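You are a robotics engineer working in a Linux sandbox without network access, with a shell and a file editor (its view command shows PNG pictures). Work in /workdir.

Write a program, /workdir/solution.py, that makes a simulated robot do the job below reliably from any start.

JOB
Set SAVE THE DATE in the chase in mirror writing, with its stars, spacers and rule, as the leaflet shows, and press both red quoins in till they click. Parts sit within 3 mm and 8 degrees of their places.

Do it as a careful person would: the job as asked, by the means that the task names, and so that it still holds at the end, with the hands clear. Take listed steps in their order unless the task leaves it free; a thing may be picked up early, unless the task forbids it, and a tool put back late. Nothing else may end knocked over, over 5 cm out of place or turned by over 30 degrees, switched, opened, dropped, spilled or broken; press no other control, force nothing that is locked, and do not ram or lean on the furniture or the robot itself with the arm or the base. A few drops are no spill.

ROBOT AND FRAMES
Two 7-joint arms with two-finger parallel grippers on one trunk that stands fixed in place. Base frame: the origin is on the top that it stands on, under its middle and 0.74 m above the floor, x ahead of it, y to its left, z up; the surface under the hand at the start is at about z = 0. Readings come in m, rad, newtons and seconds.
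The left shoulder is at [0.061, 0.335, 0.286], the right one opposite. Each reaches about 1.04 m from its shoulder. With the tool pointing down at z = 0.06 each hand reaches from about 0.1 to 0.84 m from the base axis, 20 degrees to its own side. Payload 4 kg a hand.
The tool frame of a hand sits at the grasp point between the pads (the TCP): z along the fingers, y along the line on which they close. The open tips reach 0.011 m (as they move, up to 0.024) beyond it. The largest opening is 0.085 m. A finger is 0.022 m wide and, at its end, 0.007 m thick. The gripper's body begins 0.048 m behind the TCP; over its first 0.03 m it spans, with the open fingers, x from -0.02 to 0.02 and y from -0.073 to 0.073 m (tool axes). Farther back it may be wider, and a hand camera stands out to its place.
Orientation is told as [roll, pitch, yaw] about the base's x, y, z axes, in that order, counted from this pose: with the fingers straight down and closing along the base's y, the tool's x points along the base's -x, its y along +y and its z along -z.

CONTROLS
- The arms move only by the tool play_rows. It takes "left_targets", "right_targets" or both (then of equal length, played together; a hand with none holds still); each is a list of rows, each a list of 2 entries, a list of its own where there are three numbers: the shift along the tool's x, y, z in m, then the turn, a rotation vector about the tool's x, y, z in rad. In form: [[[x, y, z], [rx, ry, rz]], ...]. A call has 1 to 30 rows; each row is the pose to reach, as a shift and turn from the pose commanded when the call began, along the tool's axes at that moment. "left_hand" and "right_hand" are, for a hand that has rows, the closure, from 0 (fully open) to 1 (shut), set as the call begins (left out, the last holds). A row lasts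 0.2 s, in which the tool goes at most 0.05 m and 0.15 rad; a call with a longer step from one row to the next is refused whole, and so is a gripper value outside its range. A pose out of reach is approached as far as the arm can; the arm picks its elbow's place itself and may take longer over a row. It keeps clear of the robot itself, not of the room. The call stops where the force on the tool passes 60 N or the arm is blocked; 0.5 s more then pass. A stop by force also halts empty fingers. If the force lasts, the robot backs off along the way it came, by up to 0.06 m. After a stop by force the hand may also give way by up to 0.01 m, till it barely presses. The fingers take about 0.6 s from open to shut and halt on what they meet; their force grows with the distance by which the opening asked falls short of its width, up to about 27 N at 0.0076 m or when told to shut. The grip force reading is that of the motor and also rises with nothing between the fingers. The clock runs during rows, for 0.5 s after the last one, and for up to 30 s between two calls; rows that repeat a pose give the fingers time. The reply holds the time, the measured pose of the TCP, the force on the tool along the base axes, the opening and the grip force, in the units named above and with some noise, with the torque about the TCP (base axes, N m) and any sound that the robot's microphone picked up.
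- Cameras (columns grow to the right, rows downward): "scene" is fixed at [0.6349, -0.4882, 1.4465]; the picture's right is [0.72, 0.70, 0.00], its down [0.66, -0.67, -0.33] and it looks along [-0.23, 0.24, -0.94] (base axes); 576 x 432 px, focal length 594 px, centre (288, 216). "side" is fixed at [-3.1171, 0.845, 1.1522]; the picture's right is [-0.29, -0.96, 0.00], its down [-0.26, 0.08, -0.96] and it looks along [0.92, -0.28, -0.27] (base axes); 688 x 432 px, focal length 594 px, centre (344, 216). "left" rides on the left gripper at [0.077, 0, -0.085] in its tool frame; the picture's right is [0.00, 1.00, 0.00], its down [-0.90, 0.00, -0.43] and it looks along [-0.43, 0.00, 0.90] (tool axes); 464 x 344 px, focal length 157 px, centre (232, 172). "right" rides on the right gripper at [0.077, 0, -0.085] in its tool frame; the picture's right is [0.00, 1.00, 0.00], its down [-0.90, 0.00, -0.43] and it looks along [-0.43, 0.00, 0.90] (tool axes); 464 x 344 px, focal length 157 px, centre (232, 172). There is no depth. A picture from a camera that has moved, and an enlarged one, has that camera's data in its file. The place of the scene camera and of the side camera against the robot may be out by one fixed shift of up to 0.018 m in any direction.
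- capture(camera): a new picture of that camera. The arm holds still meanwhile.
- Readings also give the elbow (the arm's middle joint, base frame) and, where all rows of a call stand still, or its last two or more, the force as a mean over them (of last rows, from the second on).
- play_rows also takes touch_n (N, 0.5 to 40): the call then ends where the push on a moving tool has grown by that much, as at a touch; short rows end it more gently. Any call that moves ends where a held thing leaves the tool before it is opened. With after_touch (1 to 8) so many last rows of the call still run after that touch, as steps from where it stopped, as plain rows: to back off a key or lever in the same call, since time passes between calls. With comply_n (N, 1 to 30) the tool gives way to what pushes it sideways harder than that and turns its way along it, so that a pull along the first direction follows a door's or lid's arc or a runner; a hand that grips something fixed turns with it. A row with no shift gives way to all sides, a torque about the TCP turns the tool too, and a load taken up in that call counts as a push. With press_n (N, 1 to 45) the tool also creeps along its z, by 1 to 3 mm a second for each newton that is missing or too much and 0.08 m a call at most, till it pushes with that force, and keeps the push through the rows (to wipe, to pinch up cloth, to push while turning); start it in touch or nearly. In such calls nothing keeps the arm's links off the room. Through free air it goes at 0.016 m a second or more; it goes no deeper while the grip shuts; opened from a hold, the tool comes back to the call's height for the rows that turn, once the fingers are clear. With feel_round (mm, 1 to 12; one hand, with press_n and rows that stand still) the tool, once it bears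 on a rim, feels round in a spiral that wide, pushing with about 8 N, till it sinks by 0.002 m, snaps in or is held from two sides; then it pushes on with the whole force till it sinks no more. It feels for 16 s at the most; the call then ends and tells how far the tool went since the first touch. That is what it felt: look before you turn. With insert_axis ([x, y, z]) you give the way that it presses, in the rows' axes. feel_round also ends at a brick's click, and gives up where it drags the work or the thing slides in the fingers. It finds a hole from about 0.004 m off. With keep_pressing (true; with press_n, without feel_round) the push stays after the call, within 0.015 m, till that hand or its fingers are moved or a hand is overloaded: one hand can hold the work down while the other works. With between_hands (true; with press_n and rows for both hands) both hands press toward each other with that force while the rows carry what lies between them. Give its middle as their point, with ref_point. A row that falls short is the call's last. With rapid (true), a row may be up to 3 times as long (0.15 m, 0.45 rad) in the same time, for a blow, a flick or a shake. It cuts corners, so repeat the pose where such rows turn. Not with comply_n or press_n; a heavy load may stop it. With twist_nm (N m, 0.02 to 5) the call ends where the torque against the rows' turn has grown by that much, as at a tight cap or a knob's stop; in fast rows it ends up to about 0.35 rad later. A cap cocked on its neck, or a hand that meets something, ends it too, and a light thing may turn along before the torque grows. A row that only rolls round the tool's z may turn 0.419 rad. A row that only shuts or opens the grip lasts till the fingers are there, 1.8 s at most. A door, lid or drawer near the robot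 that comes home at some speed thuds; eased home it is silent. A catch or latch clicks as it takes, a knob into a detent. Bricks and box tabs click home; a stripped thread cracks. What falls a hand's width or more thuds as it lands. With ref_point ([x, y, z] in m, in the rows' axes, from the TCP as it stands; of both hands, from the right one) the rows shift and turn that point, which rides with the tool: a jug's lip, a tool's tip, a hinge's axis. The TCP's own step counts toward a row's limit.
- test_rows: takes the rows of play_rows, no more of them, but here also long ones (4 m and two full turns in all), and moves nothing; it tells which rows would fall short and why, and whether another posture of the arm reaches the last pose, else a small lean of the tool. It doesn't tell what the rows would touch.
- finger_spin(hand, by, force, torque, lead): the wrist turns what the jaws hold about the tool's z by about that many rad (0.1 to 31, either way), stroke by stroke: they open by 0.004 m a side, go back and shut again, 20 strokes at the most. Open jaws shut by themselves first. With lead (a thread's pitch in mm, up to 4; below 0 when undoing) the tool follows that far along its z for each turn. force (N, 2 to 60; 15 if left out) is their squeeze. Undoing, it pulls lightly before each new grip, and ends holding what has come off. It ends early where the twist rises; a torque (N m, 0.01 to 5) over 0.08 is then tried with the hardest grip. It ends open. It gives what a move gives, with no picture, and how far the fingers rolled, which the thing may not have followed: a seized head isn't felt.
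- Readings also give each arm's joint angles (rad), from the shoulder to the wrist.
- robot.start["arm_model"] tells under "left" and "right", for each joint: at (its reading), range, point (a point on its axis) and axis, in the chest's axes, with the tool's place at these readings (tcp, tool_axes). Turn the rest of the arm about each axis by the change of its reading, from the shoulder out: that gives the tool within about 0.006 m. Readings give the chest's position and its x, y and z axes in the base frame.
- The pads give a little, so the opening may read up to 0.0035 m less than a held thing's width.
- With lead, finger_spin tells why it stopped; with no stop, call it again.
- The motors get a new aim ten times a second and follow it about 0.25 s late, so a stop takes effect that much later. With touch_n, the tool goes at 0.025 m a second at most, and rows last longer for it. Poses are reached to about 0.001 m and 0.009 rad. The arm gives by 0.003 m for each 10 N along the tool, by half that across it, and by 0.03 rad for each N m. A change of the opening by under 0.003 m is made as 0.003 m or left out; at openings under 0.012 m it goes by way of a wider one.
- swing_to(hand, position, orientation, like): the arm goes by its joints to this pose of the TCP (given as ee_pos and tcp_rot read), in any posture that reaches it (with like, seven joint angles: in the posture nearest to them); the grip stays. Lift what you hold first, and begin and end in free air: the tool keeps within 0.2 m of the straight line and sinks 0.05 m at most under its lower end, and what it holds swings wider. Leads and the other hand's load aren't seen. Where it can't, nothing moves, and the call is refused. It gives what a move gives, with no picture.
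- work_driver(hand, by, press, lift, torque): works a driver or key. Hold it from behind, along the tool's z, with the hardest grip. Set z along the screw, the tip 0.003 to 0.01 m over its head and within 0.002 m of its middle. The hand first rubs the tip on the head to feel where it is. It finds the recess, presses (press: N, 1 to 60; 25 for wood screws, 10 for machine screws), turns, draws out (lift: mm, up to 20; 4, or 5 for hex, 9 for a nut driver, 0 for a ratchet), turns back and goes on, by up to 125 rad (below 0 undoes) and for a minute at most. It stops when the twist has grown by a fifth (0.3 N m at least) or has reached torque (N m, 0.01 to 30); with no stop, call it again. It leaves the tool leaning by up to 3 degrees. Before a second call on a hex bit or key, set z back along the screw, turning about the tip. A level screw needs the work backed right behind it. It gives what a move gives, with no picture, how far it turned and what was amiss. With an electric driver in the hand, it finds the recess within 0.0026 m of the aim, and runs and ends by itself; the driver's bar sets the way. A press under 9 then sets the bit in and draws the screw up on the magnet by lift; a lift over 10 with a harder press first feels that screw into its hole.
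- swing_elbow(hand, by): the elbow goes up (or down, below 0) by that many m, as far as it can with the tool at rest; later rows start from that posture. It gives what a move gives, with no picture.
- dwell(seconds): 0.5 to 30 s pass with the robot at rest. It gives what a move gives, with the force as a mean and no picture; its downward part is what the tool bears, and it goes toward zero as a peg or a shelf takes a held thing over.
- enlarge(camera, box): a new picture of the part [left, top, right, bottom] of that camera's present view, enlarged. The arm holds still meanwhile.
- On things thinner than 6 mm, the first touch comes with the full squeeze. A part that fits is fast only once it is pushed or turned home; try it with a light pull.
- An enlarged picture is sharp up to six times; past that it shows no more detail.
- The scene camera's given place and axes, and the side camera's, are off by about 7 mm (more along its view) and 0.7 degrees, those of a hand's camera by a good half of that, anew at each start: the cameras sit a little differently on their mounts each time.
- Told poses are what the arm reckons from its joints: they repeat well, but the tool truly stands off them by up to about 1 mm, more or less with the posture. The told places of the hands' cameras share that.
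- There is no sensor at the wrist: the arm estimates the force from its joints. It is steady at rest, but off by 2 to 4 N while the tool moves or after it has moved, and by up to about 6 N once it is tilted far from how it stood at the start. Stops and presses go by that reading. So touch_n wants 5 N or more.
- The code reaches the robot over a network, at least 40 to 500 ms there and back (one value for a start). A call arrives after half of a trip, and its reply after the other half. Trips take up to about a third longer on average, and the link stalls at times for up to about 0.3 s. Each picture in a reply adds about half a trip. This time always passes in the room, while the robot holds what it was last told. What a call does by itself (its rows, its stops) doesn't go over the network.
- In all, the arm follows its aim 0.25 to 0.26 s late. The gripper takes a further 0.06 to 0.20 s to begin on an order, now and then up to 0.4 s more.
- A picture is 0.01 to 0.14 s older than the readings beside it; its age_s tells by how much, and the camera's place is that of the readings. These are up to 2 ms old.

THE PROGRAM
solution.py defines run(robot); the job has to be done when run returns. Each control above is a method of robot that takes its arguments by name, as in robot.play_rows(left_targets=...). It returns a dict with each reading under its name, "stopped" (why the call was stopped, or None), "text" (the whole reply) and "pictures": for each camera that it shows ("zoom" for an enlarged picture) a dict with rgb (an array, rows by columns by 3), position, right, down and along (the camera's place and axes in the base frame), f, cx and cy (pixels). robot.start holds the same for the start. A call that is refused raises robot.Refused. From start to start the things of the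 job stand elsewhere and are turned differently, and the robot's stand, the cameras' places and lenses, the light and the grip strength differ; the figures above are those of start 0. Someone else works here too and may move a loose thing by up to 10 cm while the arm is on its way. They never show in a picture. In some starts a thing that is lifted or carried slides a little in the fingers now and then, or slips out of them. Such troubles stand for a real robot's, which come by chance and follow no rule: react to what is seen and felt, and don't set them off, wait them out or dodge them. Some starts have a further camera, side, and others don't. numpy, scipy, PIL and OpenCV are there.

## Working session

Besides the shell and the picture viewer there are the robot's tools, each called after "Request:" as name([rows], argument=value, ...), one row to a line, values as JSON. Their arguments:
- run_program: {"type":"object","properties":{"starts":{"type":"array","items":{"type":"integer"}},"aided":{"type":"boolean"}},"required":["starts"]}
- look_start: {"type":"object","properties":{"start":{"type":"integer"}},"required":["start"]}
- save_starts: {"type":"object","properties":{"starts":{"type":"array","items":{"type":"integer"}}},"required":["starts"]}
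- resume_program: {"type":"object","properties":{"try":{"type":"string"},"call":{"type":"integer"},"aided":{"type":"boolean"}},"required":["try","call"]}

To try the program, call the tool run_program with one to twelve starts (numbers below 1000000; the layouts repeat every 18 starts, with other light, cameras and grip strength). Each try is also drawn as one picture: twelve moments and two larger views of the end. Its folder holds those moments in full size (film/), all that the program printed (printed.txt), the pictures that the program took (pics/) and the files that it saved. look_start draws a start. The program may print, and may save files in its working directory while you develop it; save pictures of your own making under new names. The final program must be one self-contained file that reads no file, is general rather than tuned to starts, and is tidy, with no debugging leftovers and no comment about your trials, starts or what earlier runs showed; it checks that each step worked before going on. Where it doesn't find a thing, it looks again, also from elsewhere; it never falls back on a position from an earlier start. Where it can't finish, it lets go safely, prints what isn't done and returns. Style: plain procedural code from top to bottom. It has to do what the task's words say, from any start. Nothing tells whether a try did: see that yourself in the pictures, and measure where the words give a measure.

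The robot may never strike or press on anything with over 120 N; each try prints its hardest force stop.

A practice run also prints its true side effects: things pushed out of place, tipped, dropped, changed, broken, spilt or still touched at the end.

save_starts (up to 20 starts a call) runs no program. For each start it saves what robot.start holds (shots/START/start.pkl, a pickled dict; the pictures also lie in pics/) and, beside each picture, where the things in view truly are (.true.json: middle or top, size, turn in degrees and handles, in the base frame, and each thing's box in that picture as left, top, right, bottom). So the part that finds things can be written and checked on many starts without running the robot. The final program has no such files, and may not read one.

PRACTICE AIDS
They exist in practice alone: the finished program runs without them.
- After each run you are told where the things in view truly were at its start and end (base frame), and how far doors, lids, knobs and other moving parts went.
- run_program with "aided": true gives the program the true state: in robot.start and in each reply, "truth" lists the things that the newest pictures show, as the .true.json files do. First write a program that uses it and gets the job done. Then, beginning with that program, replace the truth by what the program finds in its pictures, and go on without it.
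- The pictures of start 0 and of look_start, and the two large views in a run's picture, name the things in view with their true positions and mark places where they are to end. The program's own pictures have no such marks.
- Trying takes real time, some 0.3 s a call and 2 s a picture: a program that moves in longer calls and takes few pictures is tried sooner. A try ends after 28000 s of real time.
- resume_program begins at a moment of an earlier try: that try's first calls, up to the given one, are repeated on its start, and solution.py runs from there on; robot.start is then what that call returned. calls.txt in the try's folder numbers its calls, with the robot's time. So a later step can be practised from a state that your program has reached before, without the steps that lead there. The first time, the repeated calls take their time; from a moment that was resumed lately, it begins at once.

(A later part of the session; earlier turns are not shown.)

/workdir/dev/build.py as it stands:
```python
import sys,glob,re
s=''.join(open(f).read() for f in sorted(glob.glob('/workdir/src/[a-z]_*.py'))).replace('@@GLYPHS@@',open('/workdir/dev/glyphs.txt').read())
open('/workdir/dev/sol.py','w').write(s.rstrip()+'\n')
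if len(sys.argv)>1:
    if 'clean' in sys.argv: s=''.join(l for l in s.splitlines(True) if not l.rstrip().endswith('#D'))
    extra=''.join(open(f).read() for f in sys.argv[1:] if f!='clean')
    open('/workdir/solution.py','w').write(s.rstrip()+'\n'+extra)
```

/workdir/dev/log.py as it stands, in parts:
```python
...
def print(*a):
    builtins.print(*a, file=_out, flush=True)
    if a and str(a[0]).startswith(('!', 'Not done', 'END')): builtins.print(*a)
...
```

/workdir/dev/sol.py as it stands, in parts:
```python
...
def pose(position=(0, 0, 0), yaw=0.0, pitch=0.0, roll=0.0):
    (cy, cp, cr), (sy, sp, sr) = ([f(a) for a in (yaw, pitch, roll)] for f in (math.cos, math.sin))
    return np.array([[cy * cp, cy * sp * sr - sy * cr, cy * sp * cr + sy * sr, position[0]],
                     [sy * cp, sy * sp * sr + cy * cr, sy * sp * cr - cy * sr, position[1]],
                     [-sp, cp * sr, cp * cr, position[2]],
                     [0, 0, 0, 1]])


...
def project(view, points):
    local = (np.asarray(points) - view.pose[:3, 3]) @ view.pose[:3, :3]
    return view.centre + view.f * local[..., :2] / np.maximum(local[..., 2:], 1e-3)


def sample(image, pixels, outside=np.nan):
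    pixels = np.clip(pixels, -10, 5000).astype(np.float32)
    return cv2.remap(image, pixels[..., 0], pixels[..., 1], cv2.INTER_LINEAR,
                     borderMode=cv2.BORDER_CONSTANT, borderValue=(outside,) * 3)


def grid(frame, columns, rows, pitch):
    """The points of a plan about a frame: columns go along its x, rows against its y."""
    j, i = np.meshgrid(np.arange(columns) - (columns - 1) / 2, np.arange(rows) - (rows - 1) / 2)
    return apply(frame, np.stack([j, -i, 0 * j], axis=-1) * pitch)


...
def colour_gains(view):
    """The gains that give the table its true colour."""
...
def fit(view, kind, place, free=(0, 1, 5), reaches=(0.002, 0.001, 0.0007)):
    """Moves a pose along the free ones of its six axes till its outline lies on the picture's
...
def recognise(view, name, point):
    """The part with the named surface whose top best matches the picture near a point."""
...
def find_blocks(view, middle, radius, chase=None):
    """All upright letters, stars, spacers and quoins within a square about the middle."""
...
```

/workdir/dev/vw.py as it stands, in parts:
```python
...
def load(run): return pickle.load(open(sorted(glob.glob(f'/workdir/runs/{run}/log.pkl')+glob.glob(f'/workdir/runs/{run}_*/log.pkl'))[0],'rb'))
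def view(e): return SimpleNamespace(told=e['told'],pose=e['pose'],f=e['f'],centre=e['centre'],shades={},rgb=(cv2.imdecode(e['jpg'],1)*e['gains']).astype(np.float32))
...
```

Request:
run_program(starts=[0,2,3,4,6,7,9,11])

```text
start 0: the program ran to its end; ended at 521 s after 331 calls; force stops 0; side effects: none; picture: runs/014_start0/film.png
truly, at the start (base frame, m): type chase middle [0.281, -0.154, 0.009], turned -132.0 degrees; letter s block middle [0.435, -0.353, 0.017], turned -58.0 degrees; letter a block middle [0.087, 0.081, 0.017], turned -38.0 degrees; letter v block middle [0.222, 0.133, 0.017], turned -48.0 degrees; letter e block middle [0.181, 0.174, 0.017], turned -44.0 degrees; spacer block middle [0.348, -0.34, 0.015], turned -48.0 degrees; letter t block middle [0.466, -0.402, 0.017], turned -63.0 degrees; letter h block middle [0.498, -0.451, 0.017], turned -57.0 degrees; letter e block middle [0.522, -0.366, 0.017], turned -58.0 degrees; spacer block middle [0.175, 0.087, 0.015], turned -46.0 degrees; star block middle [0.093, 0.169, 0.017], turned -40.0 degrees; letter d block middle [0.459, -0.269, 0.017], turned -66.0 degrees; letter a block middle [0.134, 0.128, 0.017], turned -51.0 degrees; letter t block middle [0.442, -0.486, 0.017], turned -51.0 degrees; letter e block middle [0.169, -0.001, 0.017], turned -51.0 degrees; star block middle [0.404, -0.304, 0.017], turned -49.0 degrees
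truly, at the end (base frame, m): type chase middle [0.281, -0.154, 0.009], turned -132.0 degrees; letter s block middle [0.257, -0.243, 0.02], turned -132.0 degrees; letter a block middle [0.27, -0.229, 0.02], turned -132.0 degrees; letter v block middle [0.286, -0.212, 0.02], turned -132.0 degrees; letter e block middle [0.265, -0.108, 0.02], turned -132.0 degrees; spacer block middle [0.348, -0.34, 0.015], turned -48.0 degrees; letter t block middle [0.325, -0.169, 0.02], turned -132.0 degrees; letter h block middle [0.34, -0.152, 0.02], turned -132.0 degrees; letter e block middle [0.354, -0.136, 0.02], turned -132.0 degrees; spacer block middle [0.195, -0.187, 0.018], turned 48.0 degrees; star block middle [0.208, -0.172, 0.02], turned -132.0 degrees; letter d block middle [0.223, -0.156, 0.02], turned -132.0 degrees; letter a block middle [0.238, -0.14, 0.02], turned -132.0 degrees; letter t block middle [0.252, -0.124, 0.02], turned -132.0 degrees; letter e block middle [0.3, -0.196, 0.02], turned -132.0 degrees; star block middle [0.404, -0.304, 0.017], turned -49.0 degrees
! mishap at 509.0: the arm falls short
! mishap at 509.8: the arm falls short
! mishap at 510.6: the arm falls short
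! mishap at 511.3: the arm falls short
! mishap at 512.1: the arm falls short
! mishap at 512.9: the arm falls short
! mishap at 513.7: the arm falls short
! mishap at 514.5: the arm falls short
! mishap at 515.3: the arm falls short
! mishap at 516.0: the arm falls short
Not done, or not checked: the star cannot be set
Not done: the star at [-0.045 -0.042] in the chase
Not done: the spacer at [-0.064 -0.042] in the chase
Not done: the rule at [0. 0.] in the chase
Not done: the quoin at [-0.081  0.042] in the chase
Not done: the quoin at [-0.081 -0.042] in the chase
END real 622 pictures 88

start 2: the program ran to its end; ended at 615 s after 374 calls; force stops 0; side effects: none; picture: runs/014_start2/film.png
truly, at the start (base frame, m): type chase middle [0.274, 0.022, 0.009], turned -173.0 degrees; letter s block middle [0.316, -0.221, 0.017], turned -72.0 degrees; letter a block middle [0.239, 0.39, 0.017], turned -107.0 degrees; letter v block middle [0.335, 0.282, 0.017], turned -117.0 degrees; letter e block middle [0.359, 0.335, 0.017], turned -114.0 degrees; spacer block middle [0.235, -0.188, 0.015], turned -62.0 degrees; letter t block middle [0.334, -0.276, 0.017], turned -77.0 degrees; letter h block middle [0.353, -0.331, 0.017], turned -71.0 degrees; letter e block middle [0.397, -0.255, 0.017], turned -72.0 degrees; spacer block middle [0.275, 0.31, 0.015], turned -116.0 degrees; star block middle [0.323, 0.415, 0.017], turned -110.0 degrees; letter d block middle [0.36, -0.145, 0.017], turned -80.0 degrees; letter a block middle [0.299, 0.362, 0.017], turned -120.0 degrees; letter t block middle [0.29, -0.352, 0.017], turned -65.0 degrees; letter e block middle [0.19, 0.284, 0.017], turned -121.0 degrees; star block middle [0.297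, -0.166, 0.017], turned -63.0 degrees
truly, at the end (base frame, m): type chase middle [0.274, 0.022, 0.009], turned -173.0 degrees; letter s block middle [0.198, -0.029, 0.02], turned -173.0 degrees; letter a block middle [0.25, 0.061, 0.02], turned -173.0 degrees; letter v block middle [0.24, -0.024, 0.02], turned -173.0 degrees; letter e block middle [0.261, -0.022, 0.02], turned -173.0 degrees; spacer block middle [0.279, -0.02, 0.018], turned 7.0 degrees; letter t block middle [0.297, -0.017, 0.02], turned -173.0 degrees; letter h block middle [0.319, -0.014, 0.02], turned -173.0 degrees; letter e block middle [0.341, -0.011, 0.02], turned -173.0 degrees; spacer block middle [0.187, 0.053, 0.018], turned -173.0 degrees; star block middle [0.206, 0.056, 0.02], turned -173.0 degrees; letter d block middle [0.228, 0.059, 0.02], turned -173.0 degrees; letter a block middle [0.217, -0.027, 0.02], turned -173.0 degrees; letter t block middle [0.271, 0.064, 0.02], turned -173.0 degrees; letter e block middle [0.292, 0.067, 0.02], turned -173.0 degrees; star block middle [0.313, 0.069, 0.02], turned -173.0 degrees
! chase doubted [[-0.0015, -0.0002, 0.0], [0.0, 0.0, 0.0064]]
! mishap at 426.6: stopped in row 4 (right hand): the held thing left the tool; the commanded pose is now the measured one
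! 563.9 heard: snap
! 601.3 heard: snap
Not done: the star at [ 0.062 -0.042] in the chase
Not done: the star at [-0.045 -0.042] in the chase
END real 703 pictures 101

start 3: the program ran to its end; ended at 617 s after 363 calls; force stops 0; side effects: none; picture: runs/014_start3/film.png
truly, at the start (base frame, m): type chase middle [0.303, 0.065, 0.009], turned -90.0 degrees; letter s block middle [0.349, -0.208, 0.017], turned -89.0 degrees; letter a block middle [0.207, 0.382, 0.017], turned -66.0 degrees; letter v block middle [0.35, 0.364, 0.017], turned -76.0 degrees; letter e block middle [0.334, 0.42, 0.017], turned -73.0 degrees; spacer block middle [0.281, -0.152, 0.015], turned -80.0 degrees; letter t block middle [0.35, -0.266, 0.017], turned -95.0 degrees; letter h block middle [0.352, -0.324, 0.017], turned -88.0 degrees; letter e block middle [0.416, -0.264, 0.017], turned -89.0 degrees; spacer block middle [0.287, 0.345, 0.015], turned -75.0 degrees; star block middle [0.254, 0.457, 0.017], turned -69.0 degrees; letter d block middle [0.413, -0.148, 0.017], turned -97.0 degrees; letter a block middle [0.271, 0.401, 0.017], turned -79.0 degrees; letter t block middle [0.286, -0.326, 0.017], turned -82.0 degrees; letter e block middle [0.24, 0.271, 0.017], turned -80.0 degrees; star block middle [0.347, -0.15, 0.017], turned -80.0 degrees
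truly, at the end (base frame, m): type chase middle [0.303, 0.065, 0.009], turned -90.0 degrees; letter s block middle [0.345, -0.017, 0.02], turned -90.0 degrees; letter a block middle [0.261, 0.047, 0.02], turned -90.0 degrees; letter v block middle [0.345, 0.025, 0.02], turned -90.0 degrees; letter e block middle [0.345, 0.047, 0.02], turned -90.0 degrees; spacer block middle [0.345, 0.065, 0.018], turned -90.0 degrees; letter t block middle [0.345, 0.083, 0.02], turned -90.0 degrees; letter h block middle [0.345, 0.105, 0.02], turned -90.0 degrees; letter e block middle [0.345, 0.127, 0.02], turned -90.0 degrees; spacer block middle [0.261, -0.017, 0.018], turned -90.0 degrees; star block middle [0.261, 0.11, 0.02], turned -90.0 degrees; letter d block middle [0.261, 0.025, 0.02], turned -90.0 degrees; letter a block middle [0.345, 0.002, 0.02], turned -90.0 degrees; letter t block middle [0.261, 0.068, 0.02], turned -90.0 degrees; letter e block middle [0.261, 0.089, 0.02], turned -90.0 degrees; star block middle [0.261, 0.003, 0.02], turned -90.0 degrees
! mishap at 246.0: stopped in row 8 (right hand): the held thing left the tool; the commanded pose is now the measured one
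! 562.4 heard: snap
! 602.0 heard: snap
END real 722 pictures 97

start 4: the program ran to its end; ended at 617 s after 354 calls; force stops 0; side effects: none; picture: runs/014_start4/film.png
truly, at the start (base frame, m): type chase middle [0.311, -0.033, 0.009], turned -55.0 degrees; letter s block middle [0.301, -0.291, 0.017], turned -81.0 degrees; letter a block middle [0.313, 0.316, 0.017], turned -95.0 degrees; letter v block middle [0.429, 0.23, 0.017], turned -105.0 degrees; letter e block middle [0.441, 0.287, 0.017], turned -102.0 degrees; spacer block middle [0.226, -0.244, 0.015], turned -72.0 degrees; letter t block middle [0.31, -0.348, 0.017], turned -87.0 degrees; letter h block middle [0.319, -0.405, 0.017], turned -80.0 degrees; letter e block middle [0.375, -0.337, 0.017], turned -82.0 degrees; spacer block middle [0.364, 0.244, 0.015], turned -104.0 degrees; star block middle [0.39, 0.358, 0.017], turned -98.0 degrees; letter d block middle [0.356, -0.223, 0.017], turned -89.0 degrees; letter a block middle [0.377, 0.301, 0.017], turned -108.0 degrees; letter t block middle [0.254, -0.416, 0.017], turned -74.0 degrees; letter e block middle [0.287, 0.202, 0.017], turned -109.0 degrees; star block middle [0.291, -0.234, 0.017], turned -72.0 degrees
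truly, at the end (base frame, m): type chase middle [0.311, -0.033, 0.009], turned -55.0 degrees; letter s block middle [0.393, -0.075, 0.02], turned -55.0 degrees; letter a block middle [0.288, -0.072, 0.02], turned -55.0 degrees; letter v block middle [0.368, -0.041, 0.02], turned -55.0 degrees; letter e block middle [0.263, -0.038, 0.02], turned -55.0 degrees; spacer block middle [0.24, -0.005, 0.018], turned -54.0 degrees; letter t block middle [0.335, 0.006, 0.02], turned -55.0 degrees; letter h block middle [0.322, 0.024, 0.02], turned -55.0 degrees; letter e block middle [0.309, 0.042, 0.02], turned -55.0 degrees; spacer block middle [0.346, -0.009, 0.018], turned -55.0 degrees; star block middle [0.313, -0.108, 0.02], turned -55.0 degrees; letter d block middle [0.3, -0.09, 0.02], turned -55.0 degrees; letter a block middle [0.382, -0.06, 0.02], turned -55.0 degrees; letter t block middle [0.275, -0.055, 0.02], turned -55.0 degrees; letter e block middle [0.356, -0.024, 0.02], turned -55.0 degrees; star block middle [0.251, -0.021, 0.02], turned -55.0 degrees
! 574.8 heard: snap
! 604.8 heard: snap
END real 680 pictures 93

start 6: the program ran to its end; ended at 597 s after 361 calls; force stops 0; side effects: none; picture: runs/014_start6/film.png
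truly, at the start (base frame, m): type chase middle [0.352, 0.082, 0.009], turned -89.0 degrees; letter s block middle [0.406, -0.172, 0.017], turned -98.0 degrees; letter a block middle [0.277, 0.389, 0.017], turned -72.0 degrees; letter v block middle [0.417, 0.356, 0.017], turned -82.0 degrees; letter e block middle [0.407, 0.413, 0.017], turned -78.0 degrees; spacer block middle [0.348, -0.105, 0.015], turned -89.0 degrees; letter t block middle [0.398, -0.229, 0.017], turned -104.0 degrees; letter h block middle [0.39, -0.286, 0.017], turned -97.0 degrees; letter e block middle [0.463, -0.238, 0.017], turned -99.0 degrees; spacer block middle [0.353, 0.344, 0.015], turned -80.0 degrees; star block middle [0.331, 0.458, 0.017], turned -74.0 degrees; letter d block middle [0.479, -0.123, 0.017], turned -106.0 degrees; letter a block middle [0.342, 0.401, 0.017], turned -85.0 degrees; letter t block middle [0.324, -0.277, 0.017], turned -91.0 degrees; letter e block middle [0.299, 0.275, 0.017], turned -86.0 degrees; star block middle [0.413, -0.114, 0.017], turned -90.0 degrees
truly, at the end (base frame, m): type chase middle [0.352, 0.082, 0.009], turned -89.0 degrees; letter s block middle [0.396, 0.001, 0.02], turned -89.0 degrees; letter a block middle [0.31, 0.063, 0.02], turned -89.0 degrees; letter v block middle [0.395, 0.043, 0.02], turned -89.0 degrees; letter e block middle [0.394, 0.065, 0.02], turned -89.0 degrees; spacer block middle [0.311, 0.0, 0.018], turned -89.0 degrees; letter t block middle [0.31, 0.085, 0.02], turned -89.0 degrees; letter h block middle [0.393, 0.123, 0.02], turned -89.0 degrees; letter e block middle [0.393, 0.145, 0.02], turned -89.0 degrees; spacer block middle [0.394, 0.082, 0.018], turned -89.0 degrees; star block middle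 [0.309, 0.126, 0.02], turned -89.0 degrees; letter d block middle [0.311, 0.041, 0.02], turned -89.0 degrees; letter a block middle [0.395, 0.02, 0.02], turned -89.0 degrees; letter t block middle [0.394, 0.101, 0.02], turned -89.0 degrees; letter e block middle [0.31, 0.105, 0.02], turned -89.0 degrees; star block middle [0.311, 0.019, 0.02], turned -89.0 degrees
! chase doubted [[-0.0086, -0.0035, 0.0], [0.0, 0.0, 0.0054]]
! chase doubted [[0.0, -0.0005, 0.0], [0.0, 0.0, -0.0025]]
! 532.6 heard: snap
! 572.8 heard: snap
END real 666 pictures 102

start 7: the program ran to its end; ended at 606 s after 350 calls; force stops 0; side effects: none; picture: runs/014_start7/film.png
truly, at the start (base frame, m): type chase middle [0.234, 0.015, 0.009], turned -105.0 degrees; letter s block middle [0.315, -0.252, 0.017], turned -93.0 degrees; letter a block middle [0.267, 0.316, 0.017], turned -81.0 degrees; letter v block middle [0.401, 0.262, 0.017], turned -91.0 degrees; letter e block middle [0.399, 0.32, 0.017], turned -87.0 degrees; spacer block middle [0.252, -0.191, 0.015], turned -84.0 degrees; letter t block middle [0.312, -0.31, 0.017], turned -99.0 degrees; letter h block middle [0.31, -0.368, 0.017], turned -92.0 degrees; letter e block middle [0.378, -0.313, 0.017], turned -94.0 degrees; spacer block middle [0.335, 0.26, 0.015], turned -89.0 degrees; star block middle [0.332, 0.376, 0.017], turned -83.0 degrees; letter d block middle [0.384, -0.198, 0.017], turned -101.0 degrees; letter a block middle [0.333, 0.318, 0.017], turned -94.0 degrees; letter t block middle [0.244, -0.365, 0.017], turned -86.0 degrees; letter e block middle [0.271, 0.2, 0.017], turned -95.0 degrees; star block middle [0.318, -0.194, 0.017], turned -85.0 degrees
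truly, at the end (base frame, m): type chase middle [0.234, 0.015, 0.009], turned -105.0 degrees; letter s block middle [0.252, -0.075, 0.02], turned -105.0 degrees; letter a block middle [0.188, 0.008, 0.02], turned -105.0 degrees; letter v block middle [0.264, -0.035, 0.02], turned -105.0 degrees; letter e block middle [0.27, -0.014, 0.02], turned -105.0 degrees; spacer block middle [0.171, -0.053, 0.018], turned -105.0 degrees; letter t block middle [0.279, 0.021, 0.02], turned -105.0 degrees; letter h block middle [0.285, 0.042, 0.02], turned -105.0 degrees; letter e block middle [0.291, 0.063, 0.02], turned -105.0 degrees; spacer block middle [0.274, 0.003, 0.018], turned -105.0 degrees; star block middle [0.206, 0.069, 0.02], turned -105.0 degrees; letter d block middle [0.182, -0.013, 0.02], turned -105.0 degrees; letter a block middle [0.258, -0.057, 0.02], turned -105.0 degrees; letter t block middle [0.195, 0.029, 0.02], turned -105.0 degrees; letter e block middle [0.2, 0.049, 0.02], turned -105.0 degrees; star block middle [0.177, -0.034, 0.02], turned -105.0 degrees
! chase doubted [[0.0013, -0.0016, 0.0], [0.0, 0.0, 0.0048]]
! mishap at 317.8: stopped in row 4 (right hand): the held thing left the tool; the commanded pose is now the measured one
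! 561.5 heard: snap
! 593.3 heard: snap
END real 687 pictures 97

start 9: the program ran to its end; ended at 118 s after 79 calls; force stops 0; side effects: none; picture: runs/014_start9/film.png
truly, at the start (base frame, m): type chase middle [0.273, -0.028, 0.009], turned 81.0 degrees; letter s block middle [0.267, -0.295, 0.017], turned -70.0 degrees; letter a block middle [0.319, 0.279, 0.017], turned -84.0 degrees; letter v block middle [0.449, 0.218, 0.017], turned -94.0 degrees; letter e block middle [0.451, 0.276, 0.017], turned -90.0 degrees; letter t block middle [0.288, -0.349, 0.017], turned -75.0 degrees; letter h block middle [0.308, -0.403, 0.017], turned -69.0 degrees; letter e block middle [0.349, -0.326, 0.017], turned -70.0 degrees; spacer block middle [0.383, 0.22, 0.015], turned -93.0 degrees; star block middle [0.386, 0.336, 0.017], turned -87.0 degrees; letter d block middle [0.308, -0.217, 0.017], turned -78.0 degrees; letter a block middle [0.385, 0.278, 0.017], turned -97.0 degrees; letter t block middle [0.246, -0.427, 0.017], turned -63.0 degrees; letter e block middle [0.316, 0.163, 0.017], turned -98.0 degrees; star block middle [0.246, -0.241, 0.017], turned -61.0 degrees; spacer block middle [0.317, 0.221, 0.015], turned -97.0 degrees
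truly, at the end (base frame, m): type chase middle [0.273, -0.028, 0.009], turned 81.0 degrees; letter s block middle [0.267, -0.295, 0.017], turned -70.0 degrees; letter a block middle [0.319, 0.279, 0.017], turned -84.0 degrees; letter v block middle [0.449, 0.218, 0.017], turned -94.0 degrees; letter e block middle [0.451, 0.276, 0.017], turned -90.0 degrees; spacer block middle [0.185, -0.264, 0.015], turned -60.0 degrees; letter t block middle [0.288, -0.349, 0.017], turned -75.0 degrees; letter h block middle [0.308, -0.403, 0.017], turned -69.0 degrees; letter e block middle [0.349, -0.326, 0.017], turned -70.0 degrees; spacer block middle [0.383, 0.22, 0.015], turned -93.0 degrees; star block middle [0.386, 0.336, 0.017], turned -87.0 degrees; letter d block middle [0.308, -0.217, 0.017], turned -78.0 degrees; letter a block middle [0.385, 0.278, 0.017], turned -97.0 degrees; letter t block middle [0.246, -0.427, 0.017], turned -63.0 degrees; letter e block middle [0.316, 0.163, 0.017], turned -98.0 degrees; star block middle [0.246, -0.241, 0.017], turned -61.0 degrees
Not done, or not checked: the right camera does not show the blocks clearly
Not done: the S at [0.082 0.042] in the chase
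Not done: the A at [0.063 0.042] in the chase
Not done: the V at [0.04  0.042] in the chase
Not done: the E at [0.018 0.042] in the chase
Not done: the spacer at [0.    0.042] in the chase
Not done: the T at [-0.018  0.042] in the chase
Not done: the H at [-0.04   0.042] in the chase
Not done: the E at [-0.062  0.042] in the chase
Not done: the spacer at [ 0.082 -0.042] in the chase
Not done: the star at [ 0.062 -0.042] in the chase
Not done: the D at [ 0.041 -0.042] in the chase
Not done: the A at [ 0.019 -0.042] in the chase
Not done: the T at [-0.003 -0.042] in the chase
Not done: the E at [-0.023 -0.042] in the chase
Not done: the star at [-0.045 -0.042] in the chase
Not done: the spacer at [-0.064 -0.042] in the chase
Not done: the rule at [0. 0.] in the chase
Not done: the quoin at [-0.081  0.042] in the chase
Not done: the quoin at [-0.081 -0.042] in the chase
END real 165 pictures 33

start 11: the program ran to its end; ended at 590 s after 369 calls; force stops 0; side effects: none; picture: runs/014_start11/film.png
truly, at the start (base frame, m): type chase middle [0.377, -0.039, 0.009], turned -78.0 degrees; letter s block middle [0.326, -0.297, 0.017], turned -75.0 degrees; letter a block middle [0.33, 0.299, 0.017], turned -92.0 degrees; letter v block middle [0.451, 0.222, 0.017], turned -101.0 degrees; letter e block middle [0.46, 0.279, 0.017], turned -98.0 degrees; spacer block middle [0.248, -0.258, 0.015], turned -66.0 degrees; letter t block middle [0.341, -0.353, 0.017], turned -81.0 degrees; letter h block middle [0.356, -0.409, 0.017], turned -74.0 degrees; letter e block middle [0.405, -0.336, 0.017], turned -76.0 degrees; spacer block middle [0.386, 0.232, 0.015], turned -100.0 degrees; star block middle [0.404, 0.347, 0.017], turned -94.0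 degrees; letter d block middle [0.375, -0.224, 0.017], turned -84.0 degrees; letter a block middle [0.395, 0.289, 0.017], turned -105.0 degrees; letter t block middle [0.293, -0.426, 0.017], turned -69.0 degrees; letter e block middle [0.312, 0.185, 0.017], turned -105.0 degrees; star block middle [0.311, -0.241, 0.017], turned -67.0 degrees
truly, at the end (base frame, m): type chase middle [0.377, -0.039, 0.009], turned -78.0 degrees; letter s block middle [0.435, -0.11, 0.02], turned -78.0 degrees; letter a block middle [0.34, -0.066, 0.02], turned -78.0 degrees; letter v block middle [0.426, -0.069, 0.02], turned -78.0 degrees; letter e block middle [0.331, -0.025, 0.02], turned -78.0 degrees; spacer block middle [0.322, 0.014, 0.018], turned -78.0 degrees; letter t block middle [0.414, -0.013, 0.02], turned -78.0 degrees; letter h block middle [0.409, 0.009, 0.02], turned -78.0 degrees; letter e block middle [0.404, 0.03, 0.02], turned -78.0 degrees; spacer block middle [0.353, -0.128, 0.018], turned -78.0 degrees; star block middle [0.349, -0.109, 0.02], turned -78.0 degrees; letter d block middle [0.344, -0.088, 0.02], turned -78.0 degrees; letter a block middle [0.431, -0.092, 0.02], turned -78.0 degrees; letter t block middle [0.335, -0.045, 0.02], turned -78.0 degrees; letter e block middle [0.422, -0.048, 0.02], turned -78.0 degrees; star block middle [0.326, -0.005, 0.02], turned -78.0 degrees
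! 534.7 heard: snap
! 575.8 heard: snap
Not done: the star at [ 0.062 -0.042] in the chase
END real 710 pictures 97
```

View /workdir/runs/014_start2/film.png

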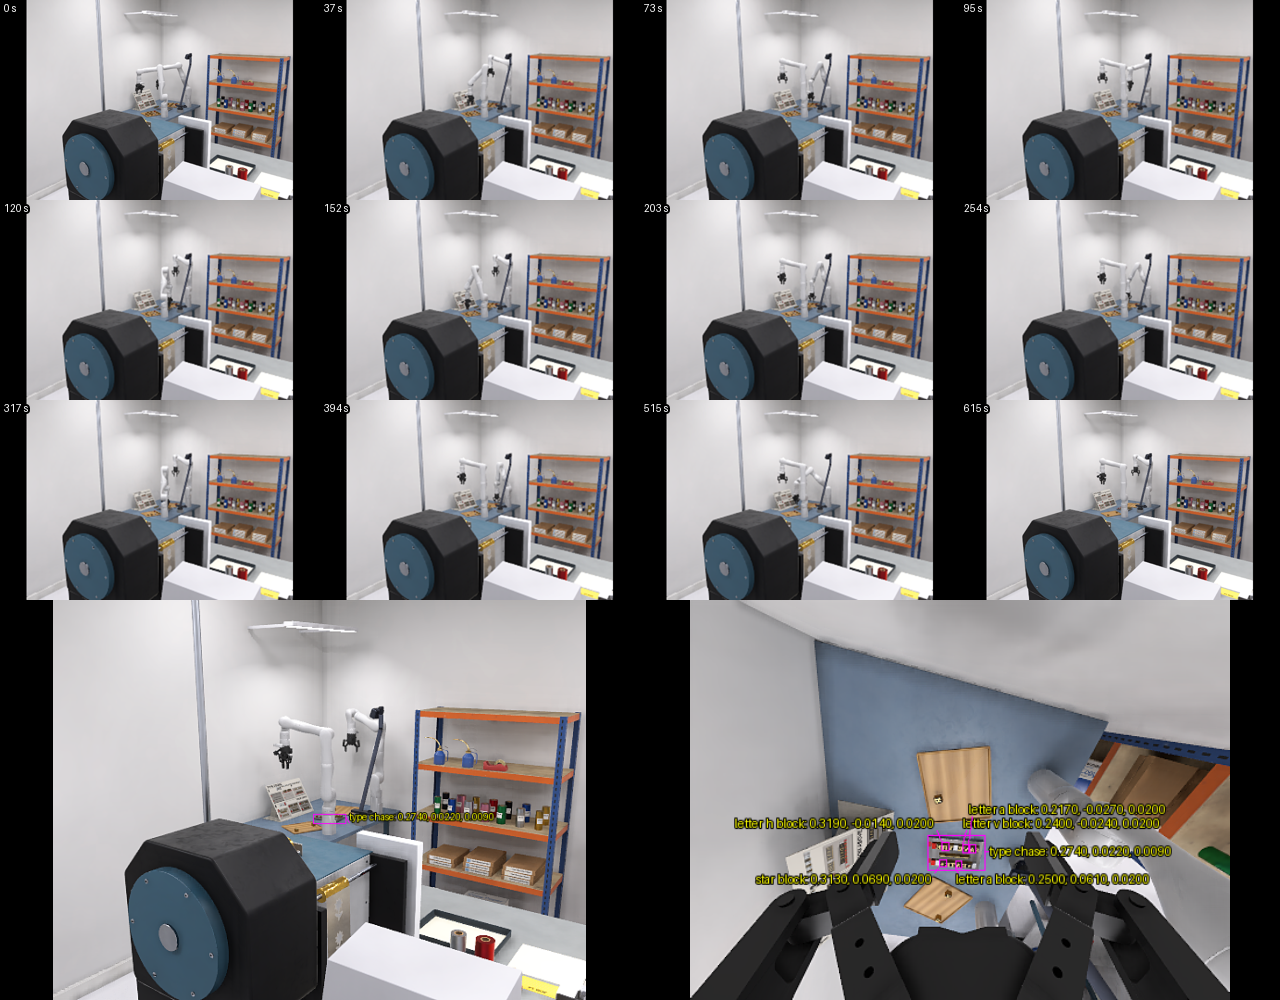

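```bash
cd /workdir; grep -n -B12 -A8 -m1 'falls short' runs/014_start0/log.txt | cut -c1-260; echo =====; cut -c1-220 runs/014_start9/log.txt | grep -v 'pic \|Not done' | head -50; echo ====; grep 'check star' runs/014_start2/log.txt runs/014_start11/log.txt runs/014_start3/log.txt; cat runs/014*/log.txt | grep -E '^  [0-9.]+ ' | sed -E 's/^  [0-9.]+ //; s/[0-9.]+/N/g' | sort | uniq -c | sort -rn | cut -c1-220 | head -20
```

```text
286-   travel right [0.147 0.046 0.21 ] sag 0.003 q [1.016, 0.323, -0.419, 1.833, 0.15, 1.019, -0.054]
287-    [pic 82 scan]
288-   travel right [0.206 0.098 0.21 ] sag 0.006 q [0.99, 0.463, -0.365, 1.623, 0.178, 1.089, -0.047]
289-    [pic 83 scan]
290-   travel right [ 0.439 -0.277  0.21 ] sag -0.000 q [0.175, 0.279, 0.058, 1.864, -0.023, 0.998, 0.162]
291-    [pic 84 scan]
292-   travel right [ 0.237 -0.424  0.21 ] sag 0.001 q [-0.136, -0.154, 0.309, 2.337, 0.056, 0.949, 0.133]
293-    [pic 85 scan]
294-   travel right [ 0.297 -0.399  0.21 ] sag 0.000 q [-0.04, -0.019, 0.239, 2.229, 0.012, 0.932, 0.248]
295-    [pic 86 scan]
296-   travel right [-0.023 -0.148  0.21 ] sag 0.004 q [1.042, -0.185, -0.78, 2.306, -0.161, 0.969, 0.62]
297-    [pic 87 scan]
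298:! mishap at 509.0: the arm falls short
299-! mishap at 509.8: the arm falls short
300-! mishap at 510.6: the arm falls short
301-! mishap at 511.3: the arm falls short
302-! mishap at 512.1: the arm falls short
303-! mishap at 512.9: the arm falls short
304-! mishap at 513.7: the arm falls short
305-! mishap at 514.5: the arm falls short
306-! mishap at 515.3: the arm falls short
=====
chase [ 0.2767 -0.0265  0.018 ] 80.84160229455227 trays [array([0.387, 0.251, 0.   ]), array([ 0.282, -0.322,  0.   ])] rule [0.467 0.035 0.02 ]
   travel left [0.375 0.213 0.19 ] sag 0.001 q [0.552, 0.216, 0.243, 2.037, -0.065, 0.895, -1.543]
   travel left [0.374 0.189 0.1  ] sag 0.000 q [0.473, 0.412, 0.068, 2.142, -0.051, 0.59, -0.827]
   travel left [0.365 0.329 0.17 ] sag 0.000 q [-0.026, 0.192, -0.035, 2.152, 0.014, 0.799, 0.22]
   travel left [0.332 0.192 0.17 ] sag 0.000 q [0.314, 0.199, -0.171, 2.145, 0.04, 0.801, -0.276]
   travel left [0.404 0.313 0.1  ] sag 0.002 q [-0.133, 0.429, -0.229, 2.129, 0.169, 0.599, 0.719]
   travel left [0.394 0.291 0.19 ] sag 0.004 q [-0.302, 0.258, -0.506, 2.016, 0.157, 0.902, 1.45]
calibrated left [ 0.88  3.89  1.05 -0.91  0.76  2.64] median 0.049 sights 56 spots 11
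   travel right [ 0.281 -0.362  0.19 ] sag 0.001 q [-0.068, -0.035, 0.075, 2.325, 0.007, 0.853, 1.674]
   travel right [ 0.296 -0.389  0.1  ] sag 0.000 q [-0.176, 0.257, 0.093, 2.435, -0.061, 0.452, 1.061]
   travel right [ 0.244 -0.252  0.17 ] sag 0.001 q [0.351, -0.038, -0.047, 2.417, 0.0, 0.763, -0.365]
   travel right [ 0.249 -0.395  0.17 ] sag 0.001 q [0.019, -0.058, 0.349, 2.433, 0.023, 0.759, 0.349]
   travel right [ 0.292 -0.255  0.1  ] sag 0.001 q [0.492, 0.258, 0.218, 2.438, -0.119, 0.457, -0.841]
   travel right [ 0.278 -0.282  0.19 ] sag 0.001 q [0.579, -0.045, 0.354, 2.332, 0.023, 0.852, -1.7]
   travel right [0.344 0.252 0.19 ] sag -0.002 q [1.115, 0.918, 0.0, 0.784, 0.0, 1.436, -1.564]
   travel right [0.367 0.19  0.1  ] sag 0.005 q [0.951, 0.897, -0.178, 1.15, 0.15, 1.11, -0.768]
   travel right [0.307 0.251 0.17 ] sag 0.006 q [1.038, 0.908, -0.33, 0.92, 0.265, 1.346, -0.246]
   travel right [0.429 0.182 0.17 ] sag 0.006 q [0.819, 0.906, -0.326, 0.92, 0.265, 1.349, -0.026]
   travel right [0.346 0.203 0.1  ] sag 0.018 q [0.859, 0.941, -0.485, 1.152, 0.429, 1.145, 0.412]
   travel right [0.411 0.214 0.19 ] sag 0.024 q [0.794, 1.002, -0.653, 0.75, 0.532, 1.51, 1.333]
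   travel right [ 0.281 -0.362  0.19 ] sag 0.001 q [-0.627, -0.021, -0.457, 2.309, -0.017, 0.848, 1.716]
   travel right [ 0.296 -0.389  0.1  ] sag 0.002 q [-0.476, 0.276, -0.279, 2.428, 0.176, 0.456, 0.785]
   travel right [ 0.244 -0.252  0.17 ] sag 0.001 q [-0.058, -0.037, -0.433, 2.409, -0.021, 0.768, -0.326]
   travel right [ 0.249 -0.395  0.17 ] sag 0.001 q [-0.37, -0.038, -0.033, 2.414, -0.003, 0.768, 0.375]
   travel right [ 0.292 -0.255  0.1  ] sag 0.000 q [0.302, 0.257, -0.005, 2.44, 0.005, 0.443, -0.979]
   travel right [ 0.278 -0.282  0.19 ] sag 0.001 q [0.333, -0.037, 0.122, 2.323, 0.002, 0.853, -1.674]
   travel right [0.344 0.252 0.19 ] sag 0.007 q [1.052, 0.946, -0.195, 0.754, 0.162, 1.463, -1.63]
   travel right [0.367 0.19  0.1  ] sag 0.011 q [0.855, 0.918, -0.386, 1.157, 0.339, 1.121, -0.887]
   travel right [0.307 0.251 0.17 ] sag 0.016 q [0.969, 0.939, -0.531, 0.913, 0.431, 1.379, -0.333]
   travel right [0.429 0.182 0.17 ] sag 0.017 q [0.749, 0.941, -0.524, 0.909, 0.424, 1.379, -0.106]
   travel right [0.346 0.203 0.1  ] sag 0.032 q [0.785, 0.984, -0.665, 1.147, 0.586, 1.194, 0.325]
   travel right [0.411 0.214 0.19 ] sag 0.009 q [0.871, 0.956, -0.387, 0.763, 0.316, 1.468, 1.419]
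END real 165 pictures 33
====
runs/014_start2/log.txt:  check star [[-0.1, 0.1, 0.0], [0.0, 0.0, -0.2]] support 1.00
runs/014_start2/log.txt:  check star [[-0.2, 0.0, 0.0], [0.0, 0.0, -2.8]] support 0.92
runs/014_start2/log.txt:  check star [[-0.6, 0.5, 0.0], [0.0, 0.0, -5.4]] support 0.49
runs/014_start2/log.txt:  check star [[-0.3, 0.3, 0.0], [0.0, 0.0, 2.8]] support 0.55
runs/014_start2/log.txt:  check star [[-0.3, 0.4, 0.0], [0.0, 0.0, 1.4]] support 0.46
runs/014_start2/log.txt:  check star [[-0.3, 0.4, 0.0], [0.0, 0.0, 4.0]] support 0.51
runs/014_start2/log.txt:  check star [[-0.4, 0.3, 0.0], [0.0, 0.0, 10.8]] support 0.51
runs/014_start2/log.txt:  check star [[-0.2, 0.5, 0.0], [0.0, 0.0, 6.4]] support 0.49
runs/014_start11/log.txt:  check star [[-0.2, -0.2, 0.0], [0.0, 0.0, 0.2]] support 0.86
runs/014_start11/log.txt:  check star [[-0.1, -0.7, 0.0], [0.0, 0.0, 0.1]] support 0.92
runs/014_start11/log.txt:  check star [[-0.9, 0.1, 0.0], [0.0, 0.0, -1.2]] support 0.47
runs/014_start11/log.txt:  check star [[-0.6, 0.0, 0.0], [0.0, 0.0, -3.0]] support 0.59
runs/014_start11/log.txt:  check star [[-0.7, 0.2, 0.0], [0.0, 0.0, -9.6]] support 0.52
runs/014_start11/log.txt:  check star [[-0.6, 0.2, 0.0], [0.0, 0.0, 3.5]] support 0.49
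runs/014_start3/log.txt:  check star [[-0.4, 0.4, 0.0], [0.0, 0.0, 4.5]] support 0.92
runs/014_start3/log.txt:  check star [[0.2, 0.2, 0.0], [0.0, 0.0, 0.9]] support 0.98
runs/014_start3/log.txt:  check star [[-0.4, 0.3, 0.0], [0.0, 0.0, -3.0]] support 0.61
runs/014_start3/log.txt:  check star [[-0.4, -0.1, 0.0], [0.0, 0.0, -0.3]] support 0.65
     12 a touch in row N; it went on from row N
      3 stopped in row N (right hand): the held thing left the tool; the commanded pose is now the measured one
```

```bash
cd /workdir && python3 dev/vw.py 014_start9 '[0-2]|8|9|10|11|12' 4 0.75 v/a.png; python3 dev/vw.py 014_start0 '[1-2]|9|10|11|12|84|85' 4 0.75 v/b.png; grep -n 'loose\|calibrated' runs/014_start0/log.txt | cut -c1-700
```

```text
17:calibrated left [ 0.09 -1.83 -0.57 -2.95  3.99 -1.13] median 0.089 sights 53 spots 12
30:calibrated right [-1.53 -2.61  1.03  4.84  4.52 -6.97] median 0.109 sights 42 spots 9
31:loose rule(0.411,-0.007,-23) star(0.093,0.168,-40) spacer(0.129,0.039,-51) spacer(0.176,0.086,-46) quoin(0.263,0.092,-45) A(0.088,0.080,-38) O(0.047,0.121,-39) A(0.135,0.127,-50) E(0.171,-0.002,-51) V(0.223,0.133,-48) N(0.218,0.045,-42) E(0.182,0.174,-44) D(0.458,-0.267,-66) spacer(0.347,-0.339,-48) quoin(0.411,-0.436,-57) T(0.466,-0.400,-63) T(0.442,-0.484,-50) R(0.490,-0.316,-48) S(0.434,-0.351,-56) H(0.497,-0.448,-56) E(0.521,-0.364,-58)
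```

View /workdir/v/a.png

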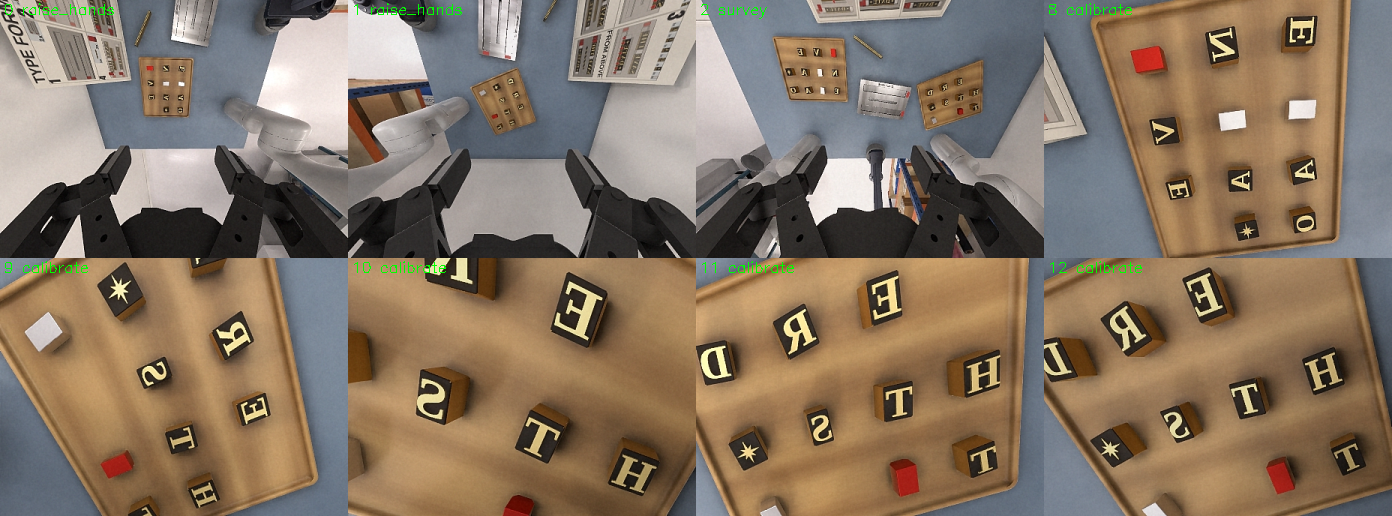

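View /workdir/v/b.png

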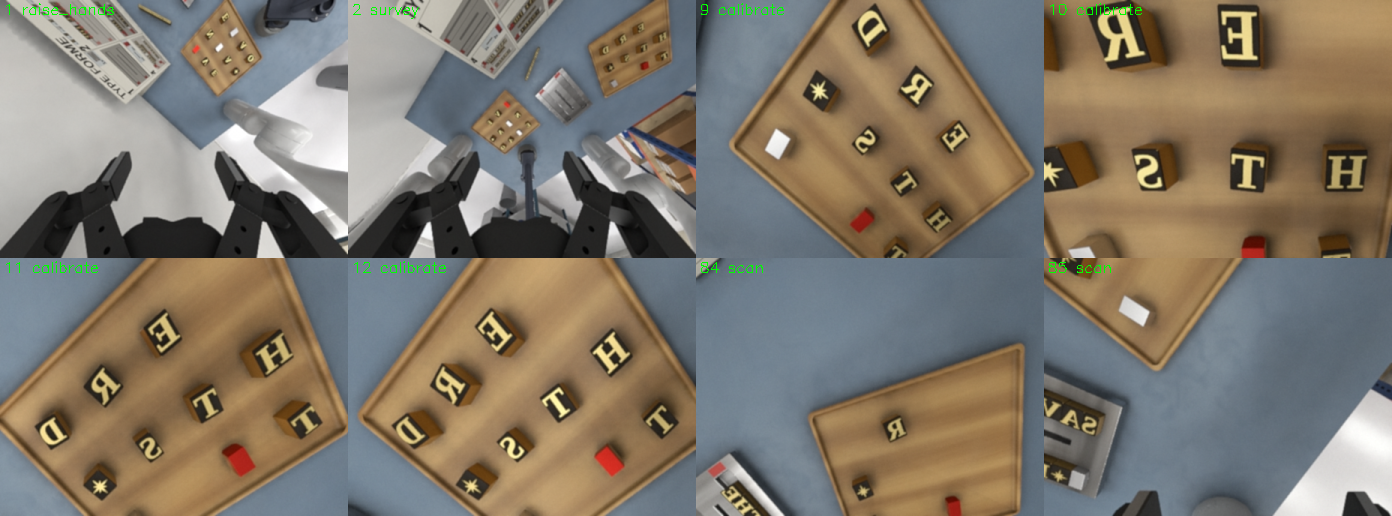

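```bash
cd /workdir && python3 dev/build.py && cat > dev/t10.py <<'E'
import sys; sys.path.insert(0,'dev')
import sol
from sol import *
from vw import *
L=load('014_start9')
for i in (0,1,2,8,9,11): print(i,L[i]['h'],L[i]['gains'])
for i in (8,9,11):
    v=view(L[i]); t=(0.282,-0.322,0) if i>8 else (0.387,0.251,0)
    pts=grid(pose(t),30,30,0.005); c=sample(v.rgb,project(v,pts)).reshape(-1,3); c=c[np.isfinite(c).all(1)]; m=np.median(c,0); print(i,m,(m[2]-m[0])/(m[2]+m[0]),m[1]/m[0],[ (b.kind,round(b.score,2)) for b in find_blocks(v,t,0.16,L[i]['chase'])])
L=load('014_start0')
for i in (9,11,12,84):
    v=view(L[i]); k,p,l=recognise(v,'gold',np.array([0.404,-0.304,0.028])); print(i,k,l,[fit(v,k,p@pose(yaw=t))[1] for t in (0,np.pi/2)],[ (b.kind,round(b.score,2)) for b in find_blocks(v,(0.45,-0.36,0),0.16,L[i]['chase'])])
for r in sorted(glob.glob('runs/01[14]_start*')):
    L=load(r[5:]); out=[]
    for i in (0,1):
        v=view(L[i]); out.append(np.round(colour_gains(v),3).tolist())
    hs={}
    for e in L:
        if e['tag']=='calibrate':
            m=np.median(view(e).rgb.reshape(-1,3),0); hs.setdefault(e['h'],[]).append([(m[2]-m[0])/(m[2]+m[0]),m[1]/m[0]])
    print(r,[e['h'] for e in L[:2]],out,{h:np.round(np.median(x,0),2).tolist() for h,x in hs.items()})
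E
python3 dev/t10.py
```

```text
0 left 1
1 right 1
2 left [0.93719768 1.00458579 1.05821653]
8 left [0.93719768 1.00458579 1.05821653]
9 right [0.95648848 1.00509899 1.03841253]
11 right [0.95648848 1.00509899 1.03841253]
8 [143.99164 119.88711  88.56467] -0.23833786 0.83259773 [('V', np.float64(1.98)), ('A', np.float64(1.97)), ('A', np.float64(1.96)), ('N', np.float64(1.95)), ('E', np.float64(1.95)), ('O', np.float64(1.93)), ('quoin', np.float64(1.92)), ('E', np.float64(1.91)), ('spacer', np.float64(1.85)), ('spacer', np.float64(1.82)), ('star', np.float64(1.73))]
9 [148.24545  119.373665  83.62263 ] -0.27870515 0.8052434 []
11 [150.74689  117.705536  80.46733 ] -0.30395862 0.7808157 []
9 star 0.97459614 [np.float64(0.5492957746478874), np.float64(0.36619718309859156)] [('quoin', np.float64(1.95)), ('D', np.float64(1.84)), ('spacer', np.float64(1.79)), ('R', np.float64(1.78)), ('S', np.float64(1.71)), ('T', np.float64(1.7)), ('H', np.float64(1.65)), ('E', np.float64(1.64)), ('star', np.float64(1.54))]
11 star 0.9643076 [np.float64(0.528169014084507), np.float64(0.39436619718309857)] [('quoin', np.float64(1.9)), ('R', np.float64(1.87)), ('E', np.float64(1.82)), ('D', np.float64(1.8)), ('T', np.float64(1.8)), ('H', np.float64(1.75)), ('S', np.float64(1.72)), ('T', np.float64(1.69))]
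12 star 0.94016254 [np.float64(0.5492957746478874), np.float64(0.31690140845070425)] [('quoin', np.float64(1.97)), ('R', np.float64(1.87)), ('E', np.float64(1.86)), ('D', np.float64(1.82)), ('S', np.float64(1.79)), ('T', np.float64(1.78)), ('T', np.float64(1.76)), ('H', np.float64(1.72)), ('star', np.float64(1.5))]
84 star 0.9311259 [np.float64(0.4295774647887324), np.float64(0.38028169014084506)] [('R', np.float64(1.8)), ('quoin', np.float64(1.58)), ('spacer', np.float64(1.26))]
runs/011_start1 ['left', 'right'] [[0.972, 1.0, 1.028], [0.962, 0.999, 1.039]] {'left': [-0.07999999821186066, 1.0299999713897705], 'right': [-0.18000000715255737, 0.8700000047683716]}
runs/011_start10 ['left', 'right'] [[0.945, 1.015, 1.039], [0.984, 1.007, 1.009]] {'left': [-0.20999999344348907, 0.8700000047683716], 'right': [-0.20999999344348907, 0.8700000047683716]}
runs/011_start5 ['left', 'right'] [[0.958, 0.992, 1.05], [0.898, 1.008, 1.094]] {'left': [-0.10000000149011612, 0.9700000286102295], 'right': [-0.07000000029802322, 1.0299999713897705]}
runs/011_start8 ['left', 'right'] [[0.938, 0.985, 1.077], [0.913, 0.992, 1.095]] {'left': [-0.2199999988079071, 0.8500000238418579], 'right': [-0.17000000178813934, 0.8999999761581421]}
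runs/014_start0 ['right', 'left'] [[0.969, 0.991, 1.04], [0.976, 0.995, 1.029]] {'left': [-0.12999999523162842, 0.949999988079071], 'right': [-0.17000000178813934, 0.9200000166893005]}
runs/014_start11 ['left', 'right'] [[0.974, 1.007, 1.019], [0.977, 0.998, 1.025]] {'left': [-0.17000000178813934, 0.8899999856948853], 'right': [-0.2199999988079071, 0.8399999737739563]}
runs/014_start2 ['left', 'right'] [[0.984, 1.006, 1.01], [0.994, 1.003, 1.004]] {'left': [-0.1899999976158142, 0.8700000047683716], 'right': [-0.10999999940395355, 0.949999988079071]}
runs/014_start3 ['left', 'right'] [[0.975, 0.979, 1.046], [0.97, 0.981, 1.049]] {'left': [-0.20000000298023224, 0.8600000143051147], 'right': [-0.10999999940395355, 0.9599999785423279]}
runs/014_start4 ['left', 'right'] [[0.968, 0.986, 1.046], [0.968, 0.987, 1.045]] {'left': [-0.20000000298023224, 0.8700000047683716], 'right': [-0.2199999988079071, 0.8399999737739563]}
runs/014_start6 ['left', 'right'] [[0.962, 0.989, 1.049], [1.007, 0.98, 1.013]] {'left': [-0.2199999988079071, 0.8299999833106995], 'right': [-0.11999999731779099, 0.9399999976158142]}
runs/014_start7 ['left', 'right'] [[0.979, 1.0, 1.022], [0.948, 0.991, 1.061]] {'left': [-0.20000000298023224, 0.8600000143051147], 'right': [-0.17000000178813934, 0.8899999856948853]}
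runs/014_start9 ['left', 'right'] [[0.937, 1.005, 1.058], [0.956, 1.005, 1.038]] {'left': [-0.17000000178813934, 0.9200000166893005], 'right': [-0.1899999976158142, 0.8700000047683716]}
```

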